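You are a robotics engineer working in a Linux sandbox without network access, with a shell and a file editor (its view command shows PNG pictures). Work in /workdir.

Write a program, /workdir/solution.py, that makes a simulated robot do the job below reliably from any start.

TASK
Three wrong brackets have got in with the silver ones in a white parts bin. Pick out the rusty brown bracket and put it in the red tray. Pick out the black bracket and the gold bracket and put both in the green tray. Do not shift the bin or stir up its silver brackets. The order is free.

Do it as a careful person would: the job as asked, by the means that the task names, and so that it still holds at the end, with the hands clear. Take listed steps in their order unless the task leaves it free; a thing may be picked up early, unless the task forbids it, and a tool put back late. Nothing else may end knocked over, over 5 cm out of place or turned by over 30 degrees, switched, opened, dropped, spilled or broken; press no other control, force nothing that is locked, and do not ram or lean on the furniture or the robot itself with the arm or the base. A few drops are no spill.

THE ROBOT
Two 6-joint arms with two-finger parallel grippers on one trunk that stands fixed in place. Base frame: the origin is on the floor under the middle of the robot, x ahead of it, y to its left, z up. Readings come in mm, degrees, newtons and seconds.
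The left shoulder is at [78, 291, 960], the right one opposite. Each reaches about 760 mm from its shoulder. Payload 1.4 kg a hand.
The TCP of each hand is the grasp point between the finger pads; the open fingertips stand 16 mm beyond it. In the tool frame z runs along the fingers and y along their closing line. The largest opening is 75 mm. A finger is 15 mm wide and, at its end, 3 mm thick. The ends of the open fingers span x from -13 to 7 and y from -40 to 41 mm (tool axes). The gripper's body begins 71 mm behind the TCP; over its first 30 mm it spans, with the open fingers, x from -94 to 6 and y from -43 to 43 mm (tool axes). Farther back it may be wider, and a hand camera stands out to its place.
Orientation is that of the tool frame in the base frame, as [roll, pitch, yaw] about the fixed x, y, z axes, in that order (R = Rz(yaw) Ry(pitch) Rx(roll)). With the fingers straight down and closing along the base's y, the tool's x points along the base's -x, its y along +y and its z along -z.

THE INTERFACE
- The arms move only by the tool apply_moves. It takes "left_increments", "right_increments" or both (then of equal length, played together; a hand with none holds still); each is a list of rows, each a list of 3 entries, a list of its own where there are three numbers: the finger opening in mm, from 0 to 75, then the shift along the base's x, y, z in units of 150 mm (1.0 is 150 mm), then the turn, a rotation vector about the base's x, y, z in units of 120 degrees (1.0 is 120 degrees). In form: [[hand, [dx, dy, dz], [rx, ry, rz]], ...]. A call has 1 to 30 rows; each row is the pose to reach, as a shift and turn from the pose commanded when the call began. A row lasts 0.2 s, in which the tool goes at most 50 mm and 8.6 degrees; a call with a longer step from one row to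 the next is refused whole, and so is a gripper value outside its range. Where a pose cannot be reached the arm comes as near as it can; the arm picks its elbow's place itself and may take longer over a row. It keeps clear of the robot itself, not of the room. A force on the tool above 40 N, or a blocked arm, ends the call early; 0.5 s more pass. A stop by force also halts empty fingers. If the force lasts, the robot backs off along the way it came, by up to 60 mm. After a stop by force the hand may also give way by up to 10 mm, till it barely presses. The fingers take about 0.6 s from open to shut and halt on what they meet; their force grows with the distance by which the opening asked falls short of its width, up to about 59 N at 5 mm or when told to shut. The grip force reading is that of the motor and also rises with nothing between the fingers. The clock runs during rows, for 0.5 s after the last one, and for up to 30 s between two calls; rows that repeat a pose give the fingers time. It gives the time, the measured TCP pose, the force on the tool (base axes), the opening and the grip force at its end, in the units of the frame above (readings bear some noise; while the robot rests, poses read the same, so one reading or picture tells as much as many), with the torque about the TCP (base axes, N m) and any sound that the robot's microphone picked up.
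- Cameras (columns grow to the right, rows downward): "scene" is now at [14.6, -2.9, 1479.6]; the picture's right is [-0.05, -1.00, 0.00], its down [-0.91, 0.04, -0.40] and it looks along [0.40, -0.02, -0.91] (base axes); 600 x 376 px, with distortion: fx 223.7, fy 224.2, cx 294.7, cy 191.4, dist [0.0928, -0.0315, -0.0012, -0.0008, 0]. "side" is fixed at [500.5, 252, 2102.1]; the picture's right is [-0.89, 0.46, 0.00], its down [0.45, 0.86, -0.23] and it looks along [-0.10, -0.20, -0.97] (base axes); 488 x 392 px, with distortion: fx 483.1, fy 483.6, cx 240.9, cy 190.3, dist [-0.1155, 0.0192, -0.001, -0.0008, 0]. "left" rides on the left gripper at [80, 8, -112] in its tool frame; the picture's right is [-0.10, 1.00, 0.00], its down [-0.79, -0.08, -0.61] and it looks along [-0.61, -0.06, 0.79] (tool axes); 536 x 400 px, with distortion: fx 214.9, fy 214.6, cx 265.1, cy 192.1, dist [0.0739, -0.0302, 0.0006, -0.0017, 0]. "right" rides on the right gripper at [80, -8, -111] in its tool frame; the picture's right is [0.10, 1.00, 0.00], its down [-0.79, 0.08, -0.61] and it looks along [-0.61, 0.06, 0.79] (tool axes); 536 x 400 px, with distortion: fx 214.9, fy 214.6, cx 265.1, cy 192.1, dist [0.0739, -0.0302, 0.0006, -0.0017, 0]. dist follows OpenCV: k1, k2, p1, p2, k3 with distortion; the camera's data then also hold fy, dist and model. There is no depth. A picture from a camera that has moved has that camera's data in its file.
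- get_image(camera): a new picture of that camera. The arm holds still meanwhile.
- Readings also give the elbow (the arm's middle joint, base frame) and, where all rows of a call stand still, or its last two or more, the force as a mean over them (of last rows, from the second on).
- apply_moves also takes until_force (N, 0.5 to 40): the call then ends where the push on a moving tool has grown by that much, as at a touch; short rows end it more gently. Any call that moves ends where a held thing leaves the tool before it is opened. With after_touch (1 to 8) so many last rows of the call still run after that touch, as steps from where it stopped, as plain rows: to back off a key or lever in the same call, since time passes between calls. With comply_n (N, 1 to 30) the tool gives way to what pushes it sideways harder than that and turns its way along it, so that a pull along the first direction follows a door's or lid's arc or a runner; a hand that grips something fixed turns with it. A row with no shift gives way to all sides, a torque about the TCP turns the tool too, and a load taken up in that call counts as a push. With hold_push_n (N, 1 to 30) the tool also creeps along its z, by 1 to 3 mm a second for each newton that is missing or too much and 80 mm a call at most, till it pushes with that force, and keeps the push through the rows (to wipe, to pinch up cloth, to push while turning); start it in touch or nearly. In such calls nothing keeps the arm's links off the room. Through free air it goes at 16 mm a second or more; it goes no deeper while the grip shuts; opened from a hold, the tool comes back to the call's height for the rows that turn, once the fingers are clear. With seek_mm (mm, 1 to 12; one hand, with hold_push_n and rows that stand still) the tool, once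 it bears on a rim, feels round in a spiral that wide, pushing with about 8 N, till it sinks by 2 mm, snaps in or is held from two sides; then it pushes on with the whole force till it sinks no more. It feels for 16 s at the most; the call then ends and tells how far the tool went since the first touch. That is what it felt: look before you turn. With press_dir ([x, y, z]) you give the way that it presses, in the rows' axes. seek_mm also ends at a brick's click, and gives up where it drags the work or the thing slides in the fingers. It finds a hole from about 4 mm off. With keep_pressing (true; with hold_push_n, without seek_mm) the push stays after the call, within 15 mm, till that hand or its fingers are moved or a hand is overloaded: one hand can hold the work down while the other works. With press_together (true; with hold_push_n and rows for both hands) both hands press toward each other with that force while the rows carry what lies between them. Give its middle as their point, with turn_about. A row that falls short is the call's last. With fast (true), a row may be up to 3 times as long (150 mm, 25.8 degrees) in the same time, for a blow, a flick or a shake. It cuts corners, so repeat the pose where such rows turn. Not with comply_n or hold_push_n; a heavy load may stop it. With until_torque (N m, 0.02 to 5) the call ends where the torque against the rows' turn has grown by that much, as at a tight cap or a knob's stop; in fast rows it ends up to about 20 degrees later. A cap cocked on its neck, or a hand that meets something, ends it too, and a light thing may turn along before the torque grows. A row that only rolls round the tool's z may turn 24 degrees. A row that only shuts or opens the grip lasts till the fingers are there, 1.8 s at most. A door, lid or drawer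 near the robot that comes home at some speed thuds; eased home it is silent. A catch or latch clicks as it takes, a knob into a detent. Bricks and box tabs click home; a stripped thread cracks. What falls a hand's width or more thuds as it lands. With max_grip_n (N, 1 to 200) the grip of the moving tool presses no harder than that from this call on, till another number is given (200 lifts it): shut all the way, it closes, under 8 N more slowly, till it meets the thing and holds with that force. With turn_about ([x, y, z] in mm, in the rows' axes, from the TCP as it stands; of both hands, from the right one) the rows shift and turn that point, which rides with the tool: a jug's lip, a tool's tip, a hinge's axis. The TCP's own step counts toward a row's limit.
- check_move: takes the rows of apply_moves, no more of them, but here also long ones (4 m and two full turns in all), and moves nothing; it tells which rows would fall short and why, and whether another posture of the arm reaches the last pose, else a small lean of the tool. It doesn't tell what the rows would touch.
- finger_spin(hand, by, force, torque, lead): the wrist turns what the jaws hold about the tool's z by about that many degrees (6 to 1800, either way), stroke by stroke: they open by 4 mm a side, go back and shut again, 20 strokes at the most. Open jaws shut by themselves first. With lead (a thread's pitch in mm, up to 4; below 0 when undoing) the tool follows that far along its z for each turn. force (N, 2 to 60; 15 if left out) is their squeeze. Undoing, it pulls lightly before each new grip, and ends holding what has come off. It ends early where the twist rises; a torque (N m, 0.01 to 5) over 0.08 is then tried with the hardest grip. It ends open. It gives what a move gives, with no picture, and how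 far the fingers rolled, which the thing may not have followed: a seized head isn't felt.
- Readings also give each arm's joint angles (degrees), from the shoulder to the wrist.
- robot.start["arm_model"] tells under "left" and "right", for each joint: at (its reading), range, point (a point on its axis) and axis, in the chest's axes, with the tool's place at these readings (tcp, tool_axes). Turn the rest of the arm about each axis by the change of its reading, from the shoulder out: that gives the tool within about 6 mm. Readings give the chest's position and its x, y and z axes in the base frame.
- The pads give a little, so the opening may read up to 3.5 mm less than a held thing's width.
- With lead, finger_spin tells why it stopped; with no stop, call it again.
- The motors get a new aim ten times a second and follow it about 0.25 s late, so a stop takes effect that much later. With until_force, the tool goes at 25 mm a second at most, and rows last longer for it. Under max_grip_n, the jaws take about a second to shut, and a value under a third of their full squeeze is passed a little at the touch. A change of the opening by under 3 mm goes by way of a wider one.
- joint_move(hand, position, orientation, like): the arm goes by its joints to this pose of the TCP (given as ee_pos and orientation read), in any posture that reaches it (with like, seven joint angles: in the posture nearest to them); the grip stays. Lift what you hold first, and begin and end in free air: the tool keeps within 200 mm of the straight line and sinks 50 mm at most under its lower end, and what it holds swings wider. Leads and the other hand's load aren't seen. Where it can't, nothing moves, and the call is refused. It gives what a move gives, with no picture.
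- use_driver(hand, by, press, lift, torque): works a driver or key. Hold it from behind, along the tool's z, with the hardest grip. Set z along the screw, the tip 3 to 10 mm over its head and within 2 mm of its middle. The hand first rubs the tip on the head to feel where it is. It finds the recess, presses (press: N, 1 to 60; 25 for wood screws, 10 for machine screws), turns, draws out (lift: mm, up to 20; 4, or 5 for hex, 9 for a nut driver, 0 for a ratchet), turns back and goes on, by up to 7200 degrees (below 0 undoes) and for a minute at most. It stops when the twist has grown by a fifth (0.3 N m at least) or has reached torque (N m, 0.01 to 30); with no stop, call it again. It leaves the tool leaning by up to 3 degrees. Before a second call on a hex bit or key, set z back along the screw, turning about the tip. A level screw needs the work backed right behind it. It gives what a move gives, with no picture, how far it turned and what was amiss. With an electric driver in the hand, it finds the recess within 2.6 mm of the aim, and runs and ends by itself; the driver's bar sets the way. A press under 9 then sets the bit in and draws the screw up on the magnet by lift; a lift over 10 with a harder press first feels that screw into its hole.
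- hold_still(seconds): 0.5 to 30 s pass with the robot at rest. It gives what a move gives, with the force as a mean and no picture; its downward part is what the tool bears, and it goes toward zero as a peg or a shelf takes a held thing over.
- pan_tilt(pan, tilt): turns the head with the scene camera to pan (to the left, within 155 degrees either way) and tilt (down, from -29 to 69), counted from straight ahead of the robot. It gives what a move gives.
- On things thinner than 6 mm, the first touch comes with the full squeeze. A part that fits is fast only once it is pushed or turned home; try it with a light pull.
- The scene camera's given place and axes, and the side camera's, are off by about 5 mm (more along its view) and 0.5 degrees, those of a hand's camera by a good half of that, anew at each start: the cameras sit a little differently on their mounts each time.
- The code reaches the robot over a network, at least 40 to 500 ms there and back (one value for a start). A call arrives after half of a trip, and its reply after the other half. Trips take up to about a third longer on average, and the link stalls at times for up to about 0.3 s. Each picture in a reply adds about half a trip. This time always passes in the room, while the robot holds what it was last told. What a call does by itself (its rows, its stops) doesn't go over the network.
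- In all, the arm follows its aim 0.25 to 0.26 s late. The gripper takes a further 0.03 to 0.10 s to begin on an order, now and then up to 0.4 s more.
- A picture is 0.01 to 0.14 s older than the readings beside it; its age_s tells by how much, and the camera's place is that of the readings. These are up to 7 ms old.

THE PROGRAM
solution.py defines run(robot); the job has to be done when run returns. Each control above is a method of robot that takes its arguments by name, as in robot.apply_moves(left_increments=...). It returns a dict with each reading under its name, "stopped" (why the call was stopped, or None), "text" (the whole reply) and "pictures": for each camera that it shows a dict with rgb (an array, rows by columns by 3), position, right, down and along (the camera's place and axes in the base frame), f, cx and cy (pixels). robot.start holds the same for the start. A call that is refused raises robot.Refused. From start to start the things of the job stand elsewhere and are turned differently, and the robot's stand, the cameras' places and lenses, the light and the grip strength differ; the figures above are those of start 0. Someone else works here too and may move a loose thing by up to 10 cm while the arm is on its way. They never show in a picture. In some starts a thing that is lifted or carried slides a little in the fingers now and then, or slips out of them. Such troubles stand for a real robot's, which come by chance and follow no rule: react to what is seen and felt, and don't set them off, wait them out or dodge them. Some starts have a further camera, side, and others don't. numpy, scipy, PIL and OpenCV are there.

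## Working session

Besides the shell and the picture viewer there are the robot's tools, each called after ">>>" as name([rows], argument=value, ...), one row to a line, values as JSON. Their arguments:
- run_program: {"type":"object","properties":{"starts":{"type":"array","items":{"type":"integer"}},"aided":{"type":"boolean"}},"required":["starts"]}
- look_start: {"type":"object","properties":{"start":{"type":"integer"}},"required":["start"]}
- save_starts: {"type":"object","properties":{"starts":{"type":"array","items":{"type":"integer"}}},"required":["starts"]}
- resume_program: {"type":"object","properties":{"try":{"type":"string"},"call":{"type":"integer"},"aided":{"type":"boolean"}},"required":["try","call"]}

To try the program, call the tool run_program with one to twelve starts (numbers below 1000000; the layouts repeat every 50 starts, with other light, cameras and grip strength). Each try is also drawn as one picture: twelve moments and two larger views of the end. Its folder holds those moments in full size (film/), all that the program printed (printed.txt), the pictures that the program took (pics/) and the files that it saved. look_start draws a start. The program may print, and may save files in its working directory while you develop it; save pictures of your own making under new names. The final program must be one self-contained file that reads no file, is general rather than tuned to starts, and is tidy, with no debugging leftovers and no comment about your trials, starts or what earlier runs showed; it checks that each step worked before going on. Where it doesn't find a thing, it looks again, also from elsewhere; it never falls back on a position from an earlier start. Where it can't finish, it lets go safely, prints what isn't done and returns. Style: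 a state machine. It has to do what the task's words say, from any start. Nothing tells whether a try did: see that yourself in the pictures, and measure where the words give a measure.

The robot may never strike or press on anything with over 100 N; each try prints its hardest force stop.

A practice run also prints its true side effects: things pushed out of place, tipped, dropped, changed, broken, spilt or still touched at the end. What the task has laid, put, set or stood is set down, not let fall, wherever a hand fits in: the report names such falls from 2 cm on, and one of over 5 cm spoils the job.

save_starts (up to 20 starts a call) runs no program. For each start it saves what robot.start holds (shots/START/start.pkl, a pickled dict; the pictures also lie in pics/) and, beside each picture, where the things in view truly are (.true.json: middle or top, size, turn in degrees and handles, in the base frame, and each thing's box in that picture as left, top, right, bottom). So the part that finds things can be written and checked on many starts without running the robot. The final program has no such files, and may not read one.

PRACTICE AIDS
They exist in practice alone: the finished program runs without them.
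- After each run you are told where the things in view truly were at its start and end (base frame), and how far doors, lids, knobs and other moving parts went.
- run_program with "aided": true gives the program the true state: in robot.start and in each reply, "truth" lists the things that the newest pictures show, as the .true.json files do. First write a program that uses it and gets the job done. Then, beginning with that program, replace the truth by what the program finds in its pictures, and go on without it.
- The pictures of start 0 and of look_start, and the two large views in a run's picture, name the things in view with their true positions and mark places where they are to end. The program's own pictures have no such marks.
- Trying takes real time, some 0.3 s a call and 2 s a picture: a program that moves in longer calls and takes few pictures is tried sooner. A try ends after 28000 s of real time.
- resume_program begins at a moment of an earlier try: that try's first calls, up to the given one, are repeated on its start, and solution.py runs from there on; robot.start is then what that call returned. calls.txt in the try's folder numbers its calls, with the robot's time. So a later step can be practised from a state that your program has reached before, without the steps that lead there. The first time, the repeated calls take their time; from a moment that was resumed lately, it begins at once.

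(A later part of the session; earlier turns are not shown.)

```bash
cd /workdir; ls; wc -l src/*.py; cat src/a_core.py src/b_box.py
```

```text
dev
pics
runs
shots
solution.py
src
src_old
src_v1
start0
  302 src/a_core.py
  171 src/b_box.py
   91 src/c_bracket.py
  294 src/d_arm.py
  392 src/e_job.py
 1250 total
"""Sort the three wrong brackets out of the white bin: rusty to red, gold and black to green.

The joints are soft and their readings are off, so every fine move is made relative to
what the hand's camera sees: the outline of the fingers gives the camera's place on the
hand, and the edges of the bin or of a tray give the hand's true place over them.
Lengths are in mm and angles in degrees.
"""
import heapq
from dataclasses import dataclass
from enum import Enum, auto
from itertools import product

import cv2
import numpy as np
from scipy.spatial.transform import Rotation

BENCH_Z = 780.0
TRAVEL_Z = BENCH_Z + 108                # the fingertips' height on the way, well over the bin
UP = np.array([0.0, 0.0, 1.0])
TIP = np.array([6.5, 0.0, 17.8])        # the fingertips' lowest corner, tool axes
WIDE_OPEN = 75.0
REACH = 700.0                           # from an arm's base, along the bench
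SEEK_STEP = 10                          # the grid on which boxes are sought


class Setback(Exception):
    """A step didn't work."""


# ---------------------------------------------------------------- geometry

def turn(vector):
    return Rotation.from_rotvec(vector, degrees=True).as_matrix()


def turn_of(matrix):
    return Rotation.from_matrix(matrix).as_rotvec(degrees=True)


def heading(yaw):
    return np.array([np.cos(np.radians(yaw)), np.sin(np.radians(yaw)), 0.0])


def bearing(vector):
    return float(np.degrees(np.arctan2(vector[1], vector[0])))


def wrap(angle, period=360.0):
    return (angle + period / 2) % period - period / 2


def ramp(value, zero, one):
    return np.clip((value - zero) / (one - zero), 0, 1)


def distance(a, b):
    """Along the bench."""
    return np.linalg.norm(np.asarray(a)[..., :2] - np.asarray(b)[..., :2], axis=-1)


def tool_axes(yaw, lean):
    """Fingers down, leaning toward the heading yaw and closing across it."""
    return turn(yaw * UP) @ turn([0, -lean, 0]) @ np.diag([-1.0, 1.0, -1.0])


@dataclass
class Pose:
    at: np.ndarray
    axes: np.ndarray

    def __matmul__(self, other):
        return Pose(self.at + self.axes @ other.at, self.axes @ other.axes)

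    def inverse(self):
        return Pose(-self.at @ self.axes, self.axes.T)

    def place(self, points):
        return np.asarray(points, float) @ self.axes.T + self.at

    def local(self, points):
        return (np.asarray(points, float) - self.at) @ self.axes

    def shifted(self, by):
        return Pose(self.at + by, self.axes)

    def toward(self, other, share, about):
        """The pose on the way to another one, along an arc round the upright through about."""
        swing = wrap(bearing(other.at - about) - bearing(self.at - about))
        back, on = turn(-swing * UP), turn(share * swing * UP)
        return Pose(about + on @ ((1 - share) * (self.at - about) + share * back @ (other.at - about)),
                    on @ turn(share * turn_of(back @ other.axes @ self.axes.T)) @ self.axes)


def tip_pose(tip, axes):
    """The pose of the tool that has its fingertips at tip."""
    return Pose(np.asarray(tip, float) - axes @ TIP, axes)


def segment(start, end, count):
    """Points along a straight edge, each with the edge's direction."""
    start, end = np.array(start, float), np.array(end, float)
    points = start + np.linspace(0.06, 0.94, count)[:, None] * (end - start)
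    return np.hstack([points, np.tile((end - start) / np.linalg.norm(end - start), (count, 1))])


def corners(half_x, half_y, z):
    return np.array([[-half_x, -half_y, z], [half_x, -half_y, z],
                     [half_x, half_y, z], [-half_x, half_y, z]], float)


def ring(half_x, half_y, z, count):
    """Points round a level rectangle, count to a side."""
    ends = corners(half_x, half_y, z)
    return np.vstack([segment(ends[i - 1], ends[i], count)[:, :3] for i in range(4)])


def grid(xs, ys, zs):
    return np.array(list(product(xs, ys, zs)), float)


# ---------------------------------------------------------------- pictures

class View:
    """A picture with its lens and the pose of its camera."""

    def __init__(self, picture):
        self.rgb = np.asarray(picture["rgb"], np.float32)
        self.focal = np.array([picture["f"], picture.get("fy", picture["f"])], float)
        self.centre = np.array([picture["cx"], picture["cy"]], float)
        self.dist = np.array(picture.get("dist", np.zeros(5)), float)
        axes = np.array([picture["right"], picture["down"], picture["along"]], float).T
        self.pose = Pose(np.array(picture["position"], float), turn(turn_of(axes)))
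        self.shade = np.log(self.rgb.mean(axis=2) + 10)
        logs = np.log(self.rgb + 4)
        tints = logs[..., :2] - logs[..., 1:]
        tints -= np.median(tints[self.shade >= np.median(self.shade)], axis=0)      # takes out the colour cast
        self.red_over_green, self.green_over_blue = tints[..., 0], tints[..., 1]
        self.grey = ramp(np.abs(tints).max(axis=2), 0.35, 0.2)
        self.clear = np.ones(self.shade.shape, np.float32)      # 0 where the hand is in the way

    def pixels(self, seen):
        """Pixels of points that are given in the camera's axes."""
        depth = np.maximum(seen[..., 2], 1.0)
        x, y = seen[..., 0] / depth, seen[..., 1] / depth
        r = np.minimum(x * x + y * y, 2.8)
        k1, k2, p1, p2, k3 = self.dist
        gain = 1 + r * (k1 + r * (k2 + r * k3))
        bent = np.stack([x * gain + 2 * p1 * x * y + p2 * (r + 2 * x * x),
                         y * gain + p1 * (r + 2 * y * y) + 2 * p2 * x * y], axis=-1)
        return np.clip(bent * self.focal + self.centre, -4000, 4000)

    def project(self, points):
        return self.pixels(self.pose.local(points))

    def on_level(self, pixels, z):
        """Where the rays of these pixels meet the height z."""
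        matrix = np.array([[self.focal[0], 0, self.centre[0]], [0, self.focal[1], self.centre[1]], [0, 0, 1]])
        flat = cv2.undistortPoints(np.array(pixels, float).reshape(-1, 1, 2), matrix, self.dist)
        rays = np.c_[flat.reshape(-1, 2), np.ones(len(flat))] @ self.pose.axes.T
        return self.pose.at + rays * ((z - self.pose.at[2]) / np.minimum(rays[:, 2:], -1e-3))

    def covered_by(self, *point_sets):
        """The pixels within the hulls of these sets of points, as 1 among 0."""
        mask = np.zeros(self.shade.shape, np.uint8)
        for points in point_sets:
            if self.pose.local(points)[:, 2].min() > 5:
                cv2.fillConvexPoly(mask, cv2.convexHull(np.round(self.project(points) * 8).astype(np.int32)), 1, shift=3)
        return mask


def sample(image, pixels, smooth=False):
    """The image's values at these pixels; 0 outside it."""
    table = pixels.reshape(-1, pixels.shape[-2], 2).astype(np.float32)
    values = cv2.remap(image, table, None, cv2.INTER_CUBIC if smooth else cv2.INTER_LINEAR)
    return values.reshape(pixels.shape[:-1] + image.shape[2:])


def weighed(inside, outside):
    """A pattern: points where a thing's evidence should be high, and where low, with their weights."""
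    return np.vstack([np.c_[inside, np.full(len(inside), 1 / len(inside))],
                      np.c_[outside, np.full(len(outside), -1 / len(outside))]])


@dataclass
class Match:
    merit: float            # for ranking matches in one picture
    contrast: float         # 1 where all that is in view agrees with the pattern, 0 for no likeness
    whole: bool             # nothing of the pattern is hidden
    xy: np.ndarray
    yaw: float


def match(view, evidence, window, frame, pattern, places, stride, bounds=np.inf):
    """Breeds places (x, y, yaw) on a frame till a pattern lies best on the evidence within the window.

    The evidence runs from 0 to 1. stride is how far off, in mm, the nearest of the given places may be,
    and bounds are the largest sizes of x and y.
    """
    rng = np.random.default_rng(0)
    camera = frame.inverse() @ view.pose
    x, y, z, weights = pattern.T
    jitter = 0.6 * np.array([1, 1, np.degrees(1 / np.sqrt(np.mean(x * x + y * y)))])
    pixel = np.median(np.linalg.norm(places * [1, 1, 0] - camera.at, axis=1)) / view.focal[0]
    layers = np.dstack([evidence * window, window]).astype(np.float32)
    for step in stride * np.array([1.0, 0.7, 0.45, 0.25, 0.12, 0.06]):
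        places[:, :2] = np.clip(places[:, :2], -bounds, bounds)
        cos, sin = np.cos(np.radians(places[:, 2:])), np.sin(np.radians(places[:, 2:]))
        points = np.broadcast_arrays(places[:, :1] + cos * x - sin * y, places[:, 1:2] + sin * x + cos * y, z)
        values = sample(cv2.GaussianBlur(layers, (0, 0), max(0.5 * step / pixel, 0.6)),
                        view.pixels(camera.local(np.stack(points, axis=-1))))
        contrast, shown = values[..., 0] @ weights, values[..., 1] @ np.maximum(weights, 0)
        order = np.argsort(0.35 * shown - contrast)[:60]
        best = places[order]
        places = np.vstack([best, np.repeat(best, 15, axis=0) + rng.normal(size=(15 * len(best), 3)) * step * jitter])
    contrast, shown, whole = contrast[order[0]], shown[order[0]], values[order[0], :, 1].min() > 0.5
    return Match(contrast - 0.35 * shown, contrast / max(shown, 0.45), whole, best[0, :2], best[0, 2])


class EdgeFit:
    """Finds a camera's pose relative to a model from the model's edges in one channel.

    An edge row holds a point, a direction and a sign: 1 where the channel rises to the
    right of the direction as seen, -1 where it falls, 0 where it may do either.
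    The unknown is a shift and a turn of the camera about a pivot.
    """

    def __init__(self, view, channel, camera, pivot, spread, least_step):
        self.view, self.channel, self.camera = view, channel, camera
        self.pivot, self.spread, self.least_step = pivot, np.array(spread, float), least_step
        self.change = np.zeros(6)

    def pose(self):
        spin = turn(self.change[3:])
        return Pose(self.pivot + spin @ (self.camera.at - self.pivot) + self.change[:3], spin @ self.camera.axes)

    def _project(self, points, changes):
        spins = turn(changes[:, 3:])
        places = self.pivot + spins @ (self.camera.at - self.pivot) + changes[:, :3]
        return self.view.pixels((points[None] - places[:, None]) @ (spins @ self.camera.axes))

    def _normals(self, edges, changes):
        pixels = self._project(edges[:, :3], changes)
        along = self._project(edges[:, :3] + edges[:, 3:6], changes) - pixels
        along /= np.linalg.norm(along, axis=-1, keepdims=True) + 1e-9
        return pixels, np.stack([-along[..., 1], along[..., 0]], axis=-1)

    def search(self, edges, reach=1.0):
        """Coarse step: breeds the changes whose edges lie best on the picture's."""
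        rng = np.random.default_rng(0)
        changes = self.change + rng.normal(size=(3000, 6)) * self.spread * reach
        changes[0] = self.change
        for blur, jitter in ((3.0, 0.3), (2.2, 0.2), (1.6, 0.1), (1.2, 0.05), (1.2, 0.0)):
            soft = cv2.GaussianBlur(self.channel, (0, 0), blur)
            slope = np.dstack([cv2.Sobel(soft, -1, 1, 0), cv2.Sobel(soft, -1, 0, 1)])
            slope *= self.view.clear[..., None] * blur / (8 * self.least_step)
            pixels, normals = self._normals(edges, changes)
            rise = (sample(slope, pixels) * normals).sum(axis=-1)
            rise = np.where(edges[:, 6] == 0, 0.5 * np.abs(rise), rise * edges[:, 6])
            score = np.tanh(rise / 2).sum(axis=1) - 0.1 * ((changes / self.spread) ** 2).sum(axis=1)
            best = changes[np.argsort(-score)[:40]]
            changes = np.vstack([best, np.repeat(best, 25, axis=0)
                                 + rng.normal(size=(1000, 6)) * self.spread * reach * jitter])
        self.change = best[0]

    def _measure(self, edges, radius):
        pixels, normals = (a[0] for a in self._normals(edges, self.change[None]))
        steps = np.arange(-radius - 0.75, radius + 0.76, 0.25)
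        across = pixels[:, None] + normals[:, None] * steps[:, None]
        along = normals[:, None, ::-1] * [1, -1]
        profile = np.mean([sample(self.channel, across + k * along, True) for k in (-1, 0, 1)], axis=0)
        rise = profile[:, 6:] - profile[:, :-6]
        rise = np.where(edges[:, 6:] == 0, np.abs(rise), rise * edges[:, 6:])
        peak = rise.argmax(axis=1)
        inner = np.clip(peak, 1, rise.shape[1] - 2)
        before, top, after = (rise[np.arange(len(edges)), inner + k] for k in (-1, 0, 1))
        offset = steps[inner + 3] + 0.125 * (before - after) / np.minimum(before - 2 * top + after, -1e-9)
        visible = sample(self.view.clear, across * 1.0).min(axis=1) > 0.99
        found = visible & (peak == inner) & (top > self.least_step)
        return pixels + normals * offset[:, None], normals, visible, found

    def refine(self, edges, radii=(4, 3, 2, 2)):
        """Fine step. Gives the share of visible signed edge points that fit, and their number."""
        nudges = np.vstack([np.zeros(6), 0.01 * np.eye(6)])
        for radius in radii:
            marks, normals, visible, found = self._measure(edges, radius)
            for _ in range(5):
                misses = ((self._project(edges[:, :3], self.change + nudges) - marks) * normals).sum(axis=-1)
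                slopes = np.c_[(misses[1:] - misses[0]).T / 0.01, edges[:, 6]]
                weights = found / (0.25 + (misses[0] / (0.25 * radius)) ** 2 * 0.25)
                prior = 1 / np.append(self.spread, 0.3) ** 2       # the last unknown is the edges' bloom
                step = np.linalg.solve(slopes.T @ (slopes * weights[:, None]) + np.diag(prior),
                                       slopes.T @ (weights * misses[0]) + prior * np.append(self.change, 0))
                self.change = self.change - step[:6]
        signed = visible & (edges[:, 6] != 0)
        good = int((signed & found & (np.abs(misses[0]) < 1.0)).sum())
        return good / max(int(signed.sum()), 1), good


def signed(rows, sign):
    rows = np.vstack(rows)
    return np.c_[rows, np.full(len(rows), sign)]



# ---------------------------------------------------------------- the bin, the trays and the bench

class Support:
    """What a bracket can lie on. Its own axes have their origin on the bench; its sizes are half sizes."""

    FLOOR_Z = 0.0
    BLACK_IS_DARKER_BY = -0.35      # than the floor, at least; its sheen can outdo a shaded floor

    def __init__(self, name, xy=None):
        self.name, self.xy, self.yaw = name, xy, 0.0

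    @property
    def frame(self):
        return Pose(np.array([*self.xy, BENCH_Z]), turn(self.yaw * UP))

    def floor_points(self):
        return grid(*(np.linspace(-half, half, 7) for half in self.FLOOR), [self.FLOOR_Z + 2])


class Patch(Support):
    """A square of the bench."""

    FLOOR = (90.0, 90.0)
    BLACK_IS_DARKER_BY = 0.8

    def __init__(self, xy, boxes):
        super().__init__("bench", xy)
        self.boxes = boxes

    def window(self, view):
        """The pixels that show the square and a margin."""
        tiles = [self.frame.place(corners(20, 20, 0) + middle)
                 for middle in grid(range(-100, 101, 40), range(-100, 101, 40), [0])]
        solids = [box.frame.place(np.vstack([corners(*box.OUTER, z) for z in (0, box.HEIGHT)])) for box in self.boxes]
        return view.covered_by(*tiles) * (1 - view.covered_by(*solids))


class Box(Support):
    """An open box that stands on the bench."""

    def __init__(self, name):
        super().__init__(name)
        self.certainty = 0.0        # that it stands at xy; 1 is sure

    def window(self, view):
        """The pixels that show the inside."""
        return view.covered_by(self.frame.place(corners(*np.subtract(self.OPENING, 1), self.HEIGHT)))

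    def clearance(self, points):
        """The least distance of the points from the walls; below 0 where one is in a wall."""
        points = self.frame.local(points)
        across, z = np.abs(points[:, :2]), points[:, 2:]
        hollow = np.add(self.FLOOR, ramp(z, self.FLOOR_Z, self.HEIGHT) * np.subtract(self.OPENING, self.FLOOR))
        return np.c_[across - self.OUTER, z - self.HEIGHT, (hollow - across).min(axis=1)].max(axis=1).min()

    def hides(self, points, eye):
        """Which of the points lie behind a wall."""
        points, eye = self.frame.local(points), self.frame.local(eye)
        at_rim = np.abs(points + (eye - points) * (self.HEIGHT - points[:, 2:]) / (eye[2] - points[:, 2:]))[:, :2]
        inside = (np.abs(points[:, :2]) < self.OUTER).all(axis=1)
        return np.where(inside, (at_rim > self.OPENING).any(axis=1), (at_rim < self.OUTER).all(axis=1))

    def matches(self, view, points):
        """Up to three likely places of the box near these points of the bench."""
        evidence = self.evidence(view)
        bench = Pose(BENCH_Z * UP, np.eye(3))
        middles = bench.place(np.c_[points, np.full(len(points), (self.FLOOR_Z + self.HEIGHT) / 2)])
        hints = cv2.GaussianBlur((evidence - 0.5) * self.MIDDLE * view.clear, (0, 0), 3)
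        points = points[(sample(hints, view.project(middles)[None])[0] > 0) & (view.pose.local(middles)[:, 2] > 50)]
        found = []
        while len(points) and len(found) < 3:
            places = np.array([(*xy, yaw) for xy in points[::len(points) // 4000 + 1] for yaw in self.YAWS], float)
            best = match(view, evidence, view.clear, bench, self.PATTERN, places, SEEK_STEP)
            if best.contrast < 0.3:
                break
            found.append(best)
            points = points[distance(points, best.xy) > 70]
        return found

    def frames(self, found):
        """The frames that fit a match, each turned as little as may be from the one known."""
        return [Pose(np.array([*found.xy, BENCH_Z]), turn((self.yaw + wrap(found.yaw + twin - self.yaw, 180)) * UP))
                for twin in self.TWINS]

    def seek(self, view, points):
        """Takes the place that a view from afar shows, if that is surer than the one known."""
        for found in self.matches(view, points):
            for frame in self.frames(found):
                certainty = self.rate(view, found, frame)
                if certainty > self.certainty:
                    self.certainty, self.xy, self.yaw = certainty, found.xy, bearing(frame.axes[:, 0])


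class Bin(Box):
    OUTER, OPENING, FLOOR = (60.0, 63.5), (54.3, 58.3), (41.0, 45.0)
    HEIGHT, FLOOR_Z = 66.0, 40.0
    PATTERN = weighed(ring(58, 61, 66, 9), np.vstack([ring(49, 52, 66, 7), ring(25, 25, 50, 3)]))
    MIDDLE, YAWS, TWINS = -1, range(0, 90, 15), (0, 90)      # it is nearly square
    LEAST_STEP = 0.04

    def evidence(self, view):
        """The rim is lighter than what is round it, the inside darker but not black, and neither has a colour."""
        patch = (int(75 * view.focal[0] / (view.pose.at[2] - BENCH_Z - self.HEIGHT)) | 1,) * 2
        lightest = cv2.dilate(view.shade, np.ones(patch, np.uint8))
        relief = np.tanh((view.shade - cv2.blur(view.shade, patch)) / 0.25)
        return 0.5 + 0.5 * relief * view.grey * ramp(lightest - view.shade, 1.9, 1.4)

    def rate(self, view, found, frame):
        camera = frame.inverse() @ view.pose
        fit = EdgeFit(view, self.channel(view), camera, self.HEIGHT * UP, [3, 3, 2, 0.3, 0.3, 2], self.LEAST_STEP)
        share, count = fit.refine(self.edges(camera), (2, 1.5, 1.5))
        return share / 0.9 * min(found.contrast / 0.45, count / 80, 1)

    def channel(self, view):
        return view.rgb.mean(axis=2) / 100

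    def edges(self, camera):
        """The rim, which is lighter than the inside, and the walls that face the camera."""
        inner = corners(*self.OPENING, self.HEIGHT)
        top, foot = corners(*self.OUTER, self.HEIGHT), corners(*self.OUTER, 0)
        facing = [np.cross(top[(i + 1) % 4] - top[i], UP) @ (camera.at - top[i]) > 1500 for i in range(4)]
        edges = []
        for i in range(4):
            j = (i + 1) % 4
            edges.append(signed([segment(inner[i], inner[j], 28)], 1))
            edges.append(signed([segment(top[i], top[j], 20)], -1 if facing[i] else 0))
            if facing[i]:
                edges.append(signed([segment(foot[i], foot[j], 16)], 0))
            if facing[i] != facing[j]:
                edges.append(signed([segment(foot[j], top[j], 10)], 0))
        return np.vstack(edges)


class Tray(Box):
    OUTER, OPENING, FLOOR, FOOT = (52.5, 37.5), (49.5, 34.5), (48.0, 33.0), (51.0, 36.0)
    HEIGHT, FLOOR_Z = 28.0, 3.8
    PATTERN = weighed(np.vstack([ring(48, 33, 26, 6), ring(46, 31, 6, 4), ring(20, 12, 4, 2)]),
                      np.vstack([ring(60, 45, 28, 6), ring(59, 44, 0, 6)]))
    MIDDLE, YAWS, TWINS = 1, range(0, 180, 30), (0,)
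    LEAST_STEP = 0.06

    def __init__(self, colour):
        super().__init__(colour + " tray")
        self.red = colour == "red"

    def evidence(self, view):
        redness, yellowness = view.red_over_green, view.green_over_blue
        tint = np.minimum(redness, redness + yellowness) if self.red else np.minimum(-redness, yellowness)
        return ramp(tint, 0.15, 0.35)

    def rate(self, view, found, frame):
        return found.contrast / 0.5

    def channel(self, view):
        """What the tray gives back in its own colour, less what it swallows."""
        own, other = (view.rgb[..., band] for band in ((0, 1) if self.red else (1, 0)))
        return (KOWN * own - other) / 100

    def edges(self, camera):
        """The outline against the bench: the foot of the walls that face the camera, the top of the others."""
        top, foot = corners(*self.OUTER, self.HEIGHT), corners(*self.FOOT, 0)
        edges = []
        for i in range(4):
            j = (i + 1) % 4
            facing = np.cross(top[j] - top[i], top[i] - foot[i]) @ (camera.at - top[i]) > 0
            outline = foot if facing else top
            edges.append(signed([segment(outline[i], outline[j], 24)[1:-1]], -1))
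        return np.vstack(edges)
KOWN=0.0
```

```bash
cd /workdir; cat src/c_bracket.py src/d_arm.py
```

```text
# ---------------------------------------------------------------- the brackets

def bracket_pattern(axes):
    """A bracket, 34 by 14 by 9 and bent like a Z, as it rests on a floor after being turned by axes."""
    def flats(us, vs):
        points = grid(us, vs, [0])
        points[:, 2] = np.where(points[:, 0] > 0, 4.2, -3.2)
        return points

    lengths = [-15.5, -12, -6, -2, 2, 6, 12, 15.5]
    inside = np.vstack([flats(lengths, [-5.6, 5.6]), flats([-15.5, -2, 2, 15.5], [-2, 2]),
                        grid([0], [-5.6, 0, 5.6], [0])])
    outside = np.vstack([flats(lengths, [-9, 9]), flats([-19.5, 19.5], [-5, -2, 2, 5])])
    inside, outside = inside @ axes.T, outside @ axes.T
    lift = (1.3 - inside[:, 2].min()) * UP
    return weighed(inside + lift, outside + lift)


def without_fringe(tint, faint, plain):
    """How plainly each pixel shows a tint, leaving out what bleeds from stronger ones next to it."""
    strongest = cv2.dilate(cv2.GaussianBlur(tint, (0, 0), 1), np.ones((7, 7), np.uint8))
    return ramp(tint, faint, plain) * ramp(tint / np.maximum(strongest, faint), FR0, FR1)
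FR0,FR1=-1,-0.5


@dataclass
class Spot:
    """Where a bracket lies or is to lie, in the axes of its support."""
    support: Support
    xy: np.ndarray
    yaw: float

    @property
    def frame(self):
        return self.support.frame @ Pose(np.array([*self.xy, self.support.FLOOR_Z]), turn(self.yaw * UP))

    def clearance(self, points):
        """The least distance of the points from a bracket that lies here."""
        return (np.abs(self.frame.local(points)) - [17, 7, 10]).max(axis=1).min()


class Bracket:
    RESTS = [(bracket_pattern(np.eye(3)), 1.0), (bracket_pattern(turn([0, 24, 0])), 0.96),     # pattern, weight
             (bracket_pattern(turn([90, 0, 0])), 0.9), (bracket_pattern(turn([-90, 0, 0])), 0.9)]
    OUTLINE = ring(17, 7, 0, 4)
    LEAST_CONTRAST = 0.5

    def __init__(self, colour, tray):
        self.colour, self.tray = colour, tray
        self.spot = None            # where it was last seen or set down
        self.may_stay = False       # if it is found in its tray: it was set down there
        self.done = False
        self.troubles = []          # what went wrong with it
        self.failed_grips = []      # their places and closing lines
        self.unfit_arms = []

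    def evidence(self, view, window, support):
        """How much each pixel looks like this bracket, from 0 to 1."""
        red, yellow = view.red_over_green, view.green_over_blue
        if self.colour == "gold":
            hue = ramp(red, -0.35, -0.15) * ramp(yellow - 1.6 * red, -0.05, 0.15)
            return hue * without_fringe(yellow * hue, 0.2, 0.35)
        if self.colour == "rusty":
            hue = ramp(yellow - 1.6 * red, 0.1, -0.1) * ramp(yellow - 0.2 * red, 0.0, 0.15)
            return hue * without_fringe(red * hue, 0.15, 0.3)
        darker = np.median(view.shade[window > 0]) - view.shade
        bluer = np.median(yellow[window > 0]) - yellow
        return view.grey * ramp(darker - support.BLACK_IS_DARKER_BY, -0.1, 0.1) * ramp(darker + 7 * bluer, 0.25, 0.7)

    def sight(self, view, support, near=None):
        """The best match for this bracket on a support, or near a spot on it; None if there is no good one."""
        window = support.window(view) * view.clear
        if window.sum() < 300:
            return None
        evidence = self.evidence(view, window, support)
        floor = support.frame.shifted(support.FLOOR_Z * UP)
        blobs = cv2.GaussianBlur(evidence * window, (0, 0), 1.5) - cv2.GaussianBlur(evidence * window, (0, 0), 20)
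        pixels = np.argwhere(blobs > 0.3)[:, ::-1]
        if len(pixels) < 20:
            return None
        points = floor.local(view.on_level(pixels, floor.at[2] + 5))[:, :2]
        if near is not None:
            points = np.vstack([near.xy, points[distance(points, near.xy) < 20]])
        rng = np.random.default_rng(0)
        places = np.c_[rng.choice(points, 4000) + rng.normal(size=(4000, 2)) * 3, rng.uniform(-180, 180, 4000)]
        bounds = np.subtract(support.FLOOR, 4)
        best, _ = max(((match(view, evidence, window, floor, pattern, places, 4.0, bounds), weight)
                       for pattern, weight in self.RESTS), key=lambda pair: pair[0].merit * pair[1])
        return best if best.contrast > self.LEAST_CONTRAST else None


# ---------------------------------------------------------------- the arms

def finger_edges(opening):
    """The outline of both fingers as the hand's camera sees it, tool axes."""
    outline = [((7.4, 2.3, 15), (8.1, 5.8, -8), 10), ((8.1, 6.35, -12), (8.6, 17.4, -40), 14),
               ((-37, 1.1, -22), (-9, -0.1, 12), 12), ((7.3, 0.5, 15.1), (7.3, 1.2, 15.1), 2)]
    edges = []
    for side in (-1, 1):
        for start, end, count in outline:
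            start, end = (np.add(p, [0, opening / 2, 0]) * [1, side, 1] for p in (start, end))
            edges.append(signed([segment(start, end, count)], -side))
    return np.vstack(edges)


def hand_parts(opening):
    """The corners of the hand's convex parts, tool axes; four at one end of each, then four at the other."""
    sections = {16: (-7, 2.5), -10: (-30, 6), -47: (-62, 24), -60: (-70, 30)}    # z: far x, thickness
    parts = []
    for side in (-1, 1):
        rings = [[(x, side * (opening / 2 + y), z) for x in (8, far) for y in (0, thick if x > 0 else 2)]
                 for z, (far, thick) in sections.items()]
        parts += [np.array(a + b, float) for a, b in zip(rings, rings[1:])]
    return parts + [grid([10, -94], [-45, 45], [-54, -100])]


def hand_points(opening):
    """Points all along the hand's edges and on its camera, tool axes."""
    edges = [np.linspace(part[:4], part[4:], 8).reshape(-1, 3) for part in hand_parts(opening)]
    return np.vstack(edges + [grid([60, 80, 100], [-30, 0, 30], [-95])])


class Chain:
    """The joints of one arm, from the robot's own model."""

    ELBOW = 2

    def __init__(self, start, side):
        model = start["arm_model"][side]
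        chest = Pose(np.array(start["chest position"], float), np.array(start["chest axes"], float).T)
        self.used = [i for i, axis in enumerate(model["axis"]) if np.linalg.norm(axis) > 0.5]
        self.rest = np.array(model["at"], float)[self.used]
        self.points = chest.place(np.array(model["point"])[self.used])
        axes = np.array(model["axis"], float)[self.used] @ chest.axes.T
        self.axes = axes / np.linalg.norm(axes, axis=1, keepdims=True)
        self.tool = chest @ Pose(np.array(model["tcp"], float), turn(turn_of(np.array(model["tool_axes"]).T)))
        self.low, self.high = np.array(model["range"], float)[self.used].T + [[9], [-9]]
        self.low[self.ELBOW] = 22.0     # a straight arm is hard to steer

    def forward(self, angles):
        """The tool's pose, and how its place and turn change with each joint."""
        link = Pose(np.zeros(3), np.eye(3))
        axes, points = [], []
        for axis, point, spin in zip(self.axes, self.points, turn(self.axes * (angles - self.rest)[:, None])):
            axes.append(link.axes @ axis)
            points.append(link.place(point))
            link = link @ Pose(point - spin @ point, spin)
        tool = link @ self.tool
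        return tool, np.vstack([np.radians(np.cross(axes, tool.at - np.array(points))).T, np.array(axes).T])

    def solve(self, pose, angles):
        """Joint angles for a pose, and by how much they miss it (a degree counts as 3 mm)."""
        scale = np.array([1, 1, 1, 3, 3, 3.0])
        for _ in range(30):
            tool, slopes = self.forward(angles)
            miss = scale * np.r_[pose.at - tool.at, turn_of(pose.axes @ tool.axes.T)]
            slopes = slopes * scale[:, None]
            pull = slopes.T @ miss
            slopes[:, ((angles <= self.low) & (pull < 0)) | ((angles >= self.high) & (pull > 0))] = 0
            step = np.linalg.solve(slopes.T @ slopes + 0.005 * np.eye(6), slopes.T @ miss)
            size = np.abs(step).max()
            if size < 0.005:
                break
            angles = np.clip(angles + step * min(1.0, 25 / size), self.low, self.high)
        return angles, float(np.linalg.norm(miss))


class Arm:
    """One arm with its gripper and camera. Poses are true ones: readings with the last correction."""

    LAG_RISING = np.array([0.2, 0.55, 0.42, 0.4, 0.42, 0.33])     # how far friction holds each joint back
    LAG_FALLING = np.array([0.2, 0.85, 0.55, 0.42, 0.42, 0.33])
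    JOINT_STEP = np.array([5, 3.5, 4, 5, 5, 7])                   # in a row, so that the arm doesn't swing

    def __init__(self, robot, side):
        self.robot, self.side = robot, side
        self.chain = Chain(robot.start, side)
        self.base = self.chain.points[0] * [1, 1, 0]
        self.reply = robot.start
        self.opening = WIDE_OPEN
        self.aim = None                     # the commanded joint angles, where they are known
        self.level = np.eye(3)              # the reading's error of tilt ...
        self.rise = 0.0                     # ... and of height
        self.corrected_at = None
        self.mount = self.read.inverse() @ View(robot.start["pictures"][side]).pose     # the camera, tool axes
        self.calibrated = False

    @property
    def read(self):
        axes = Rotation.from_euler("xyz", self.reply[self.side + "_orientation"], degrees=True).as_matrix()
        return Pose(np.array(self.reply[self.side + "_ee_pos"], float), axes)

    @property
    def pose(self):
        return Pose(self.read.at + self.rise * UP, self.level @ self.read.axes)

    @property
    def tip(self):
        return self.pose.place(TIP)

    @property
    def is_high(self):
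        return self.tip[2] > TRAVEL_Z - 15

    @property
    def width(self):
        return float(self.reply[self.side + "_grip_width"])

    @property
    def holding(self):
        return self.opening == 0 and self.width > 3

    @property
    def angles(self):
        return np.array(self.reply[self.side + "_joint angles"], float)[self.chain.used]

    def as_read(self, pose):
        return Pose(pose.at - self.rise * UP, self.level.T @ pose.axes)

    # Planning

    def cheapest(self, options):
        """Of options (cost, poses to go through, plan), the plan that costs least with the arm's strain."""
        queue = [(cost, False, i) for i, (cost, _, _) in enumerate(options)]
        heapq.heapify(queue)
        checks = 25
        while queue and checks:
            cost, strained, i = heapq.heappop(queue)
            _, poses, plan = options[i]
            if not strained:
                strain = self._strain(poses)
                if strain < np.inf:
                    heapq.heappush(queue, (cost + strain, True, i))
            elif self._allows(poses):
                return plan
            else:
                checks -= 1
        return None

    def _strain(self, poses):
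        """Grows as the elbow straightens and as joints near their ends."""
        angles, worst = self.angles, 0.0
        for pose in poses:
            angles, miss = self.chain.solve(self.as_read(pose), angles)
            if miss > 1:
                return np.inf
            room = np.minimum(angles - self.chain.low, self.chain.high - angles)
            worst = max(worst, 0.02 * max(55 - angles[Chain.ELBOW], 0) ** 2 + 0.5 * np.maximum(12 - room, 0).sum())
        return worst

    def _allows(self, poses):
        path = self._path(poses, 40.0)
        rows = self._rows([self._origin()] + [path[i] for i in np.unique(np.linspace(0, len(path) - 1, 30, dtype=int))])
        return "every row is in reach" in self.robot.check_move(**rows)["text"]

    def _path(self, poses, step):
        """Joint angles along arcs through the poses, with a soft start and end on each."""
        last = self.read
        path = [self.chain.solve(last, self.angles)[0]]
        for goal in map(self.as_read, poses):
            count = max(np.linalg.norm(goal.at - last.at) / step, np.linalg.norm(turn_of(goal.axes @ last.axes.T)) / 6)
            for phase in np.linspace(0, np.pi, int(1.4 * count) + 2)[1:]:
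                path.append(self.chain.solve(last.toward(goal, (1 - np.cos(phase)) / 2, self.base), path[-1])[0])
            last = goal
        return path

    def _origin(self):
        return self.angles if self.aim is None else self.aim

    def _rows(self, path):
        origin, *poses = (self.chain.forward(angles)[0] for angles in path)
        return {self.side + "_increments": [[self.opening, ((pose.at - origin.at) / 150).tolist(),
                                             (turn_of(pose.axes @ origin.axes.T) / 120).tolist()] for pose in poses]}

    # Moving

    def move(self, pose, step, opening=None):
        """Goes to a pose by about step mm a row, each joint led by its friction's lag."""
        self.opening = self.opening if opening is None else opening
        now, *path = self._path([pose], step)
        aims = []
        for angles in path:
            moved = np.clip((angles - now) / 0.15, -1, 1)
            aims.append(angles + moved * np.where(moved > 0, self.LAG_RISING, self.LAG_FALLING))
            now = np.clip(now, angles - 0.15, angles + 0.15)
        self._play(aims + aims[-1:])

    def grip(self, opening):
        self.opening = opening
        self._play([self._origin()] * 2)

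    def lift(self):
        if not self.is_high:
            self.move(self.pose.shifted((TRAVEL_Z - self.tip[2]) * UP), 14)

    def travel(self, pose, opening=None):
        self.lift()
        if self.aim is None:
            self._take_aim()
        self.move(pose, 36, opening)

    def park(self, swing=45):
        """Draws the hand back, up and outward, where it hides least."""
        yaw = swing * np.sign(self.base[1])
        pose = Pose(self.base + 230 * heading(yaw) + (BENCH_Z + 220) * UP, tool_axes(yaw, 15))
        if np.linalg.norm(self.pose.at - pose.at) > 30:
            self.travel(pose)

    def _take_aim(self):
        """Commands the present pose outright, as rows count from the last command."""
        angles = self.chain.solve(self.read, self.angles)[0]
        pose = self.chain.forward(angles)[0]
        self._accept(angles, self.robot.joint_move(
            hand=self.side, position=pose.at.tolist(), like=list(self.reply[self.side + "_joint angles"]),
            orientation=Rotation.from_matrix(pose.axes).as_euler("xyz", degrees=True).tolist()))

    def _play(self, aims):
        path = [self._origin()]
        for aim in aims:
            here, there = self.chain.forward(path[-1])[0], self.chain.forward(aim)[0]
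            count = max(np.linalg.norm(there.at - here.at) / 46, np.linalg.norm(turn_of(there.axes @ here.axes.T)) / 8,
                        *np.abs(aim - path[-1]) / self.JOINT_STEP, 1)
            path += list(np.linspace(path[-1], aim, int(np.ceil(count)) + 1)[1:])
        for first in range(0, len(path) - 1, 30):
            part = path[first:first + 31]
            self._accept(None if self.aim is None else part[-1], self.robot.apply_moves(**self._rows(part)))

    def _accept(self, aim, reply):
        self.aim, self.reply = aim, reply
        if reply["stopped"] or "out of reach" in reply["text"]:
            self.aim = None
            raise Setback(f"the {self.side} arm stopped short ({reply['stopped'] or 'out of reach'})")

    # Seeing

    def look(self):
        """A picture from the hand, with the camera's best known pose and the hand masked out."""
        view = View(self.robot.get_image(camera=self.side)["pictures"][self.side])
        if not self.calibrated and self.width > WIDE_OPEN - 1.5:
            self._calibrate(view)
        view.pose = self.pose @ self.mount
        margin = np.ones((3, 3) if self.calibrated else (15, 15), np.uint8)
        view.clear -= cv2.dilate(view.covered_by(*map(self.pose.place, hand_parts(self.width))), margin)
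        return view

    def _calibrate(self, view):
        """Corrects the camera's place on the hand by the outline of the wide open fingers."""
        fit = EdgeFit(view, view.rgb.mean(axis=2), self.mount, self.mount.at, [3, 1.5, 3, 0.3, 0.3, 0.3], 15)
        edges = finger_edges(WIDE_OPEN)
        fit.search(edges)
        if fit.refine(edges, (3, 2, 2))[0] > 0.75:
            self.mount, self.calibrated = fit.pose(), True

    def locate(self, view, box):
        """Fits a box to the picture, and by it corrects the box's pose and the arm's. False if it isn't there."""
        moved = np.inf if self.corrected_at is None else np.linalg.norm(self.read.at - self.corrected_at)
        share, tool = self._fit(view, box, box.frame, np.clip(moved / 200, 0.3, 1))
        if share < 0.85:
            steps = np.arange(-140, 141, SEEK_STEP)
            found = box.matches(view, box.xy + grid(steps, steps, [0])[:, :2]) if self.is_high else []
            frames = [box.frame] + [frame for each in found for frame in box.frames(each)]
            share, tool = max([(share, tool)] + [self._fit(view, box, frame, 1) for frame in frames],
                              key=lambda fit: fit[0])
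        if share < 0.65:
            return False
        spin = self.read.axes @ tool.axes.T
        box.yaw = bearing([spin[0, 0] + spin[1, 1], spin[1, 0] - spin[0, 1]])
        box.xy = (self.read.at - turn(box.yaw * UP) @ tool.at)[:2]
        tool = box.frame @ tool
        self.level, self.rise = tool.axes @ self.read.axes.T, tool.at[2] - self.read.at[2]
        self.corrected_at = self.read.at
        view.pose = self.pose @ self.mount
        return True

    def _fit(self, view, box, frame, doubt):
        """The share of the box's edges that fit, and the tool's pose in the box's axes."""
        tool = frame.inverse() @ self.pose
        fit = EdgeFit(view, box.channel(view), tool @ self.mount, tool.at,
                      doubt * np.array([9, 9, 5, 2.5, 2.5, 3.5]), box.LEAST_STEP)
        fit.search(box.edges(fit.pose())[::2])
        fit.refine(box.edges(fit.pose()), (4, 3))
        share, count = fit.refine(box.edges(fit.pose()), (2, 2))
        return share * min(count / 40, 1), fit.pose() @ self.mount.inverse()
```

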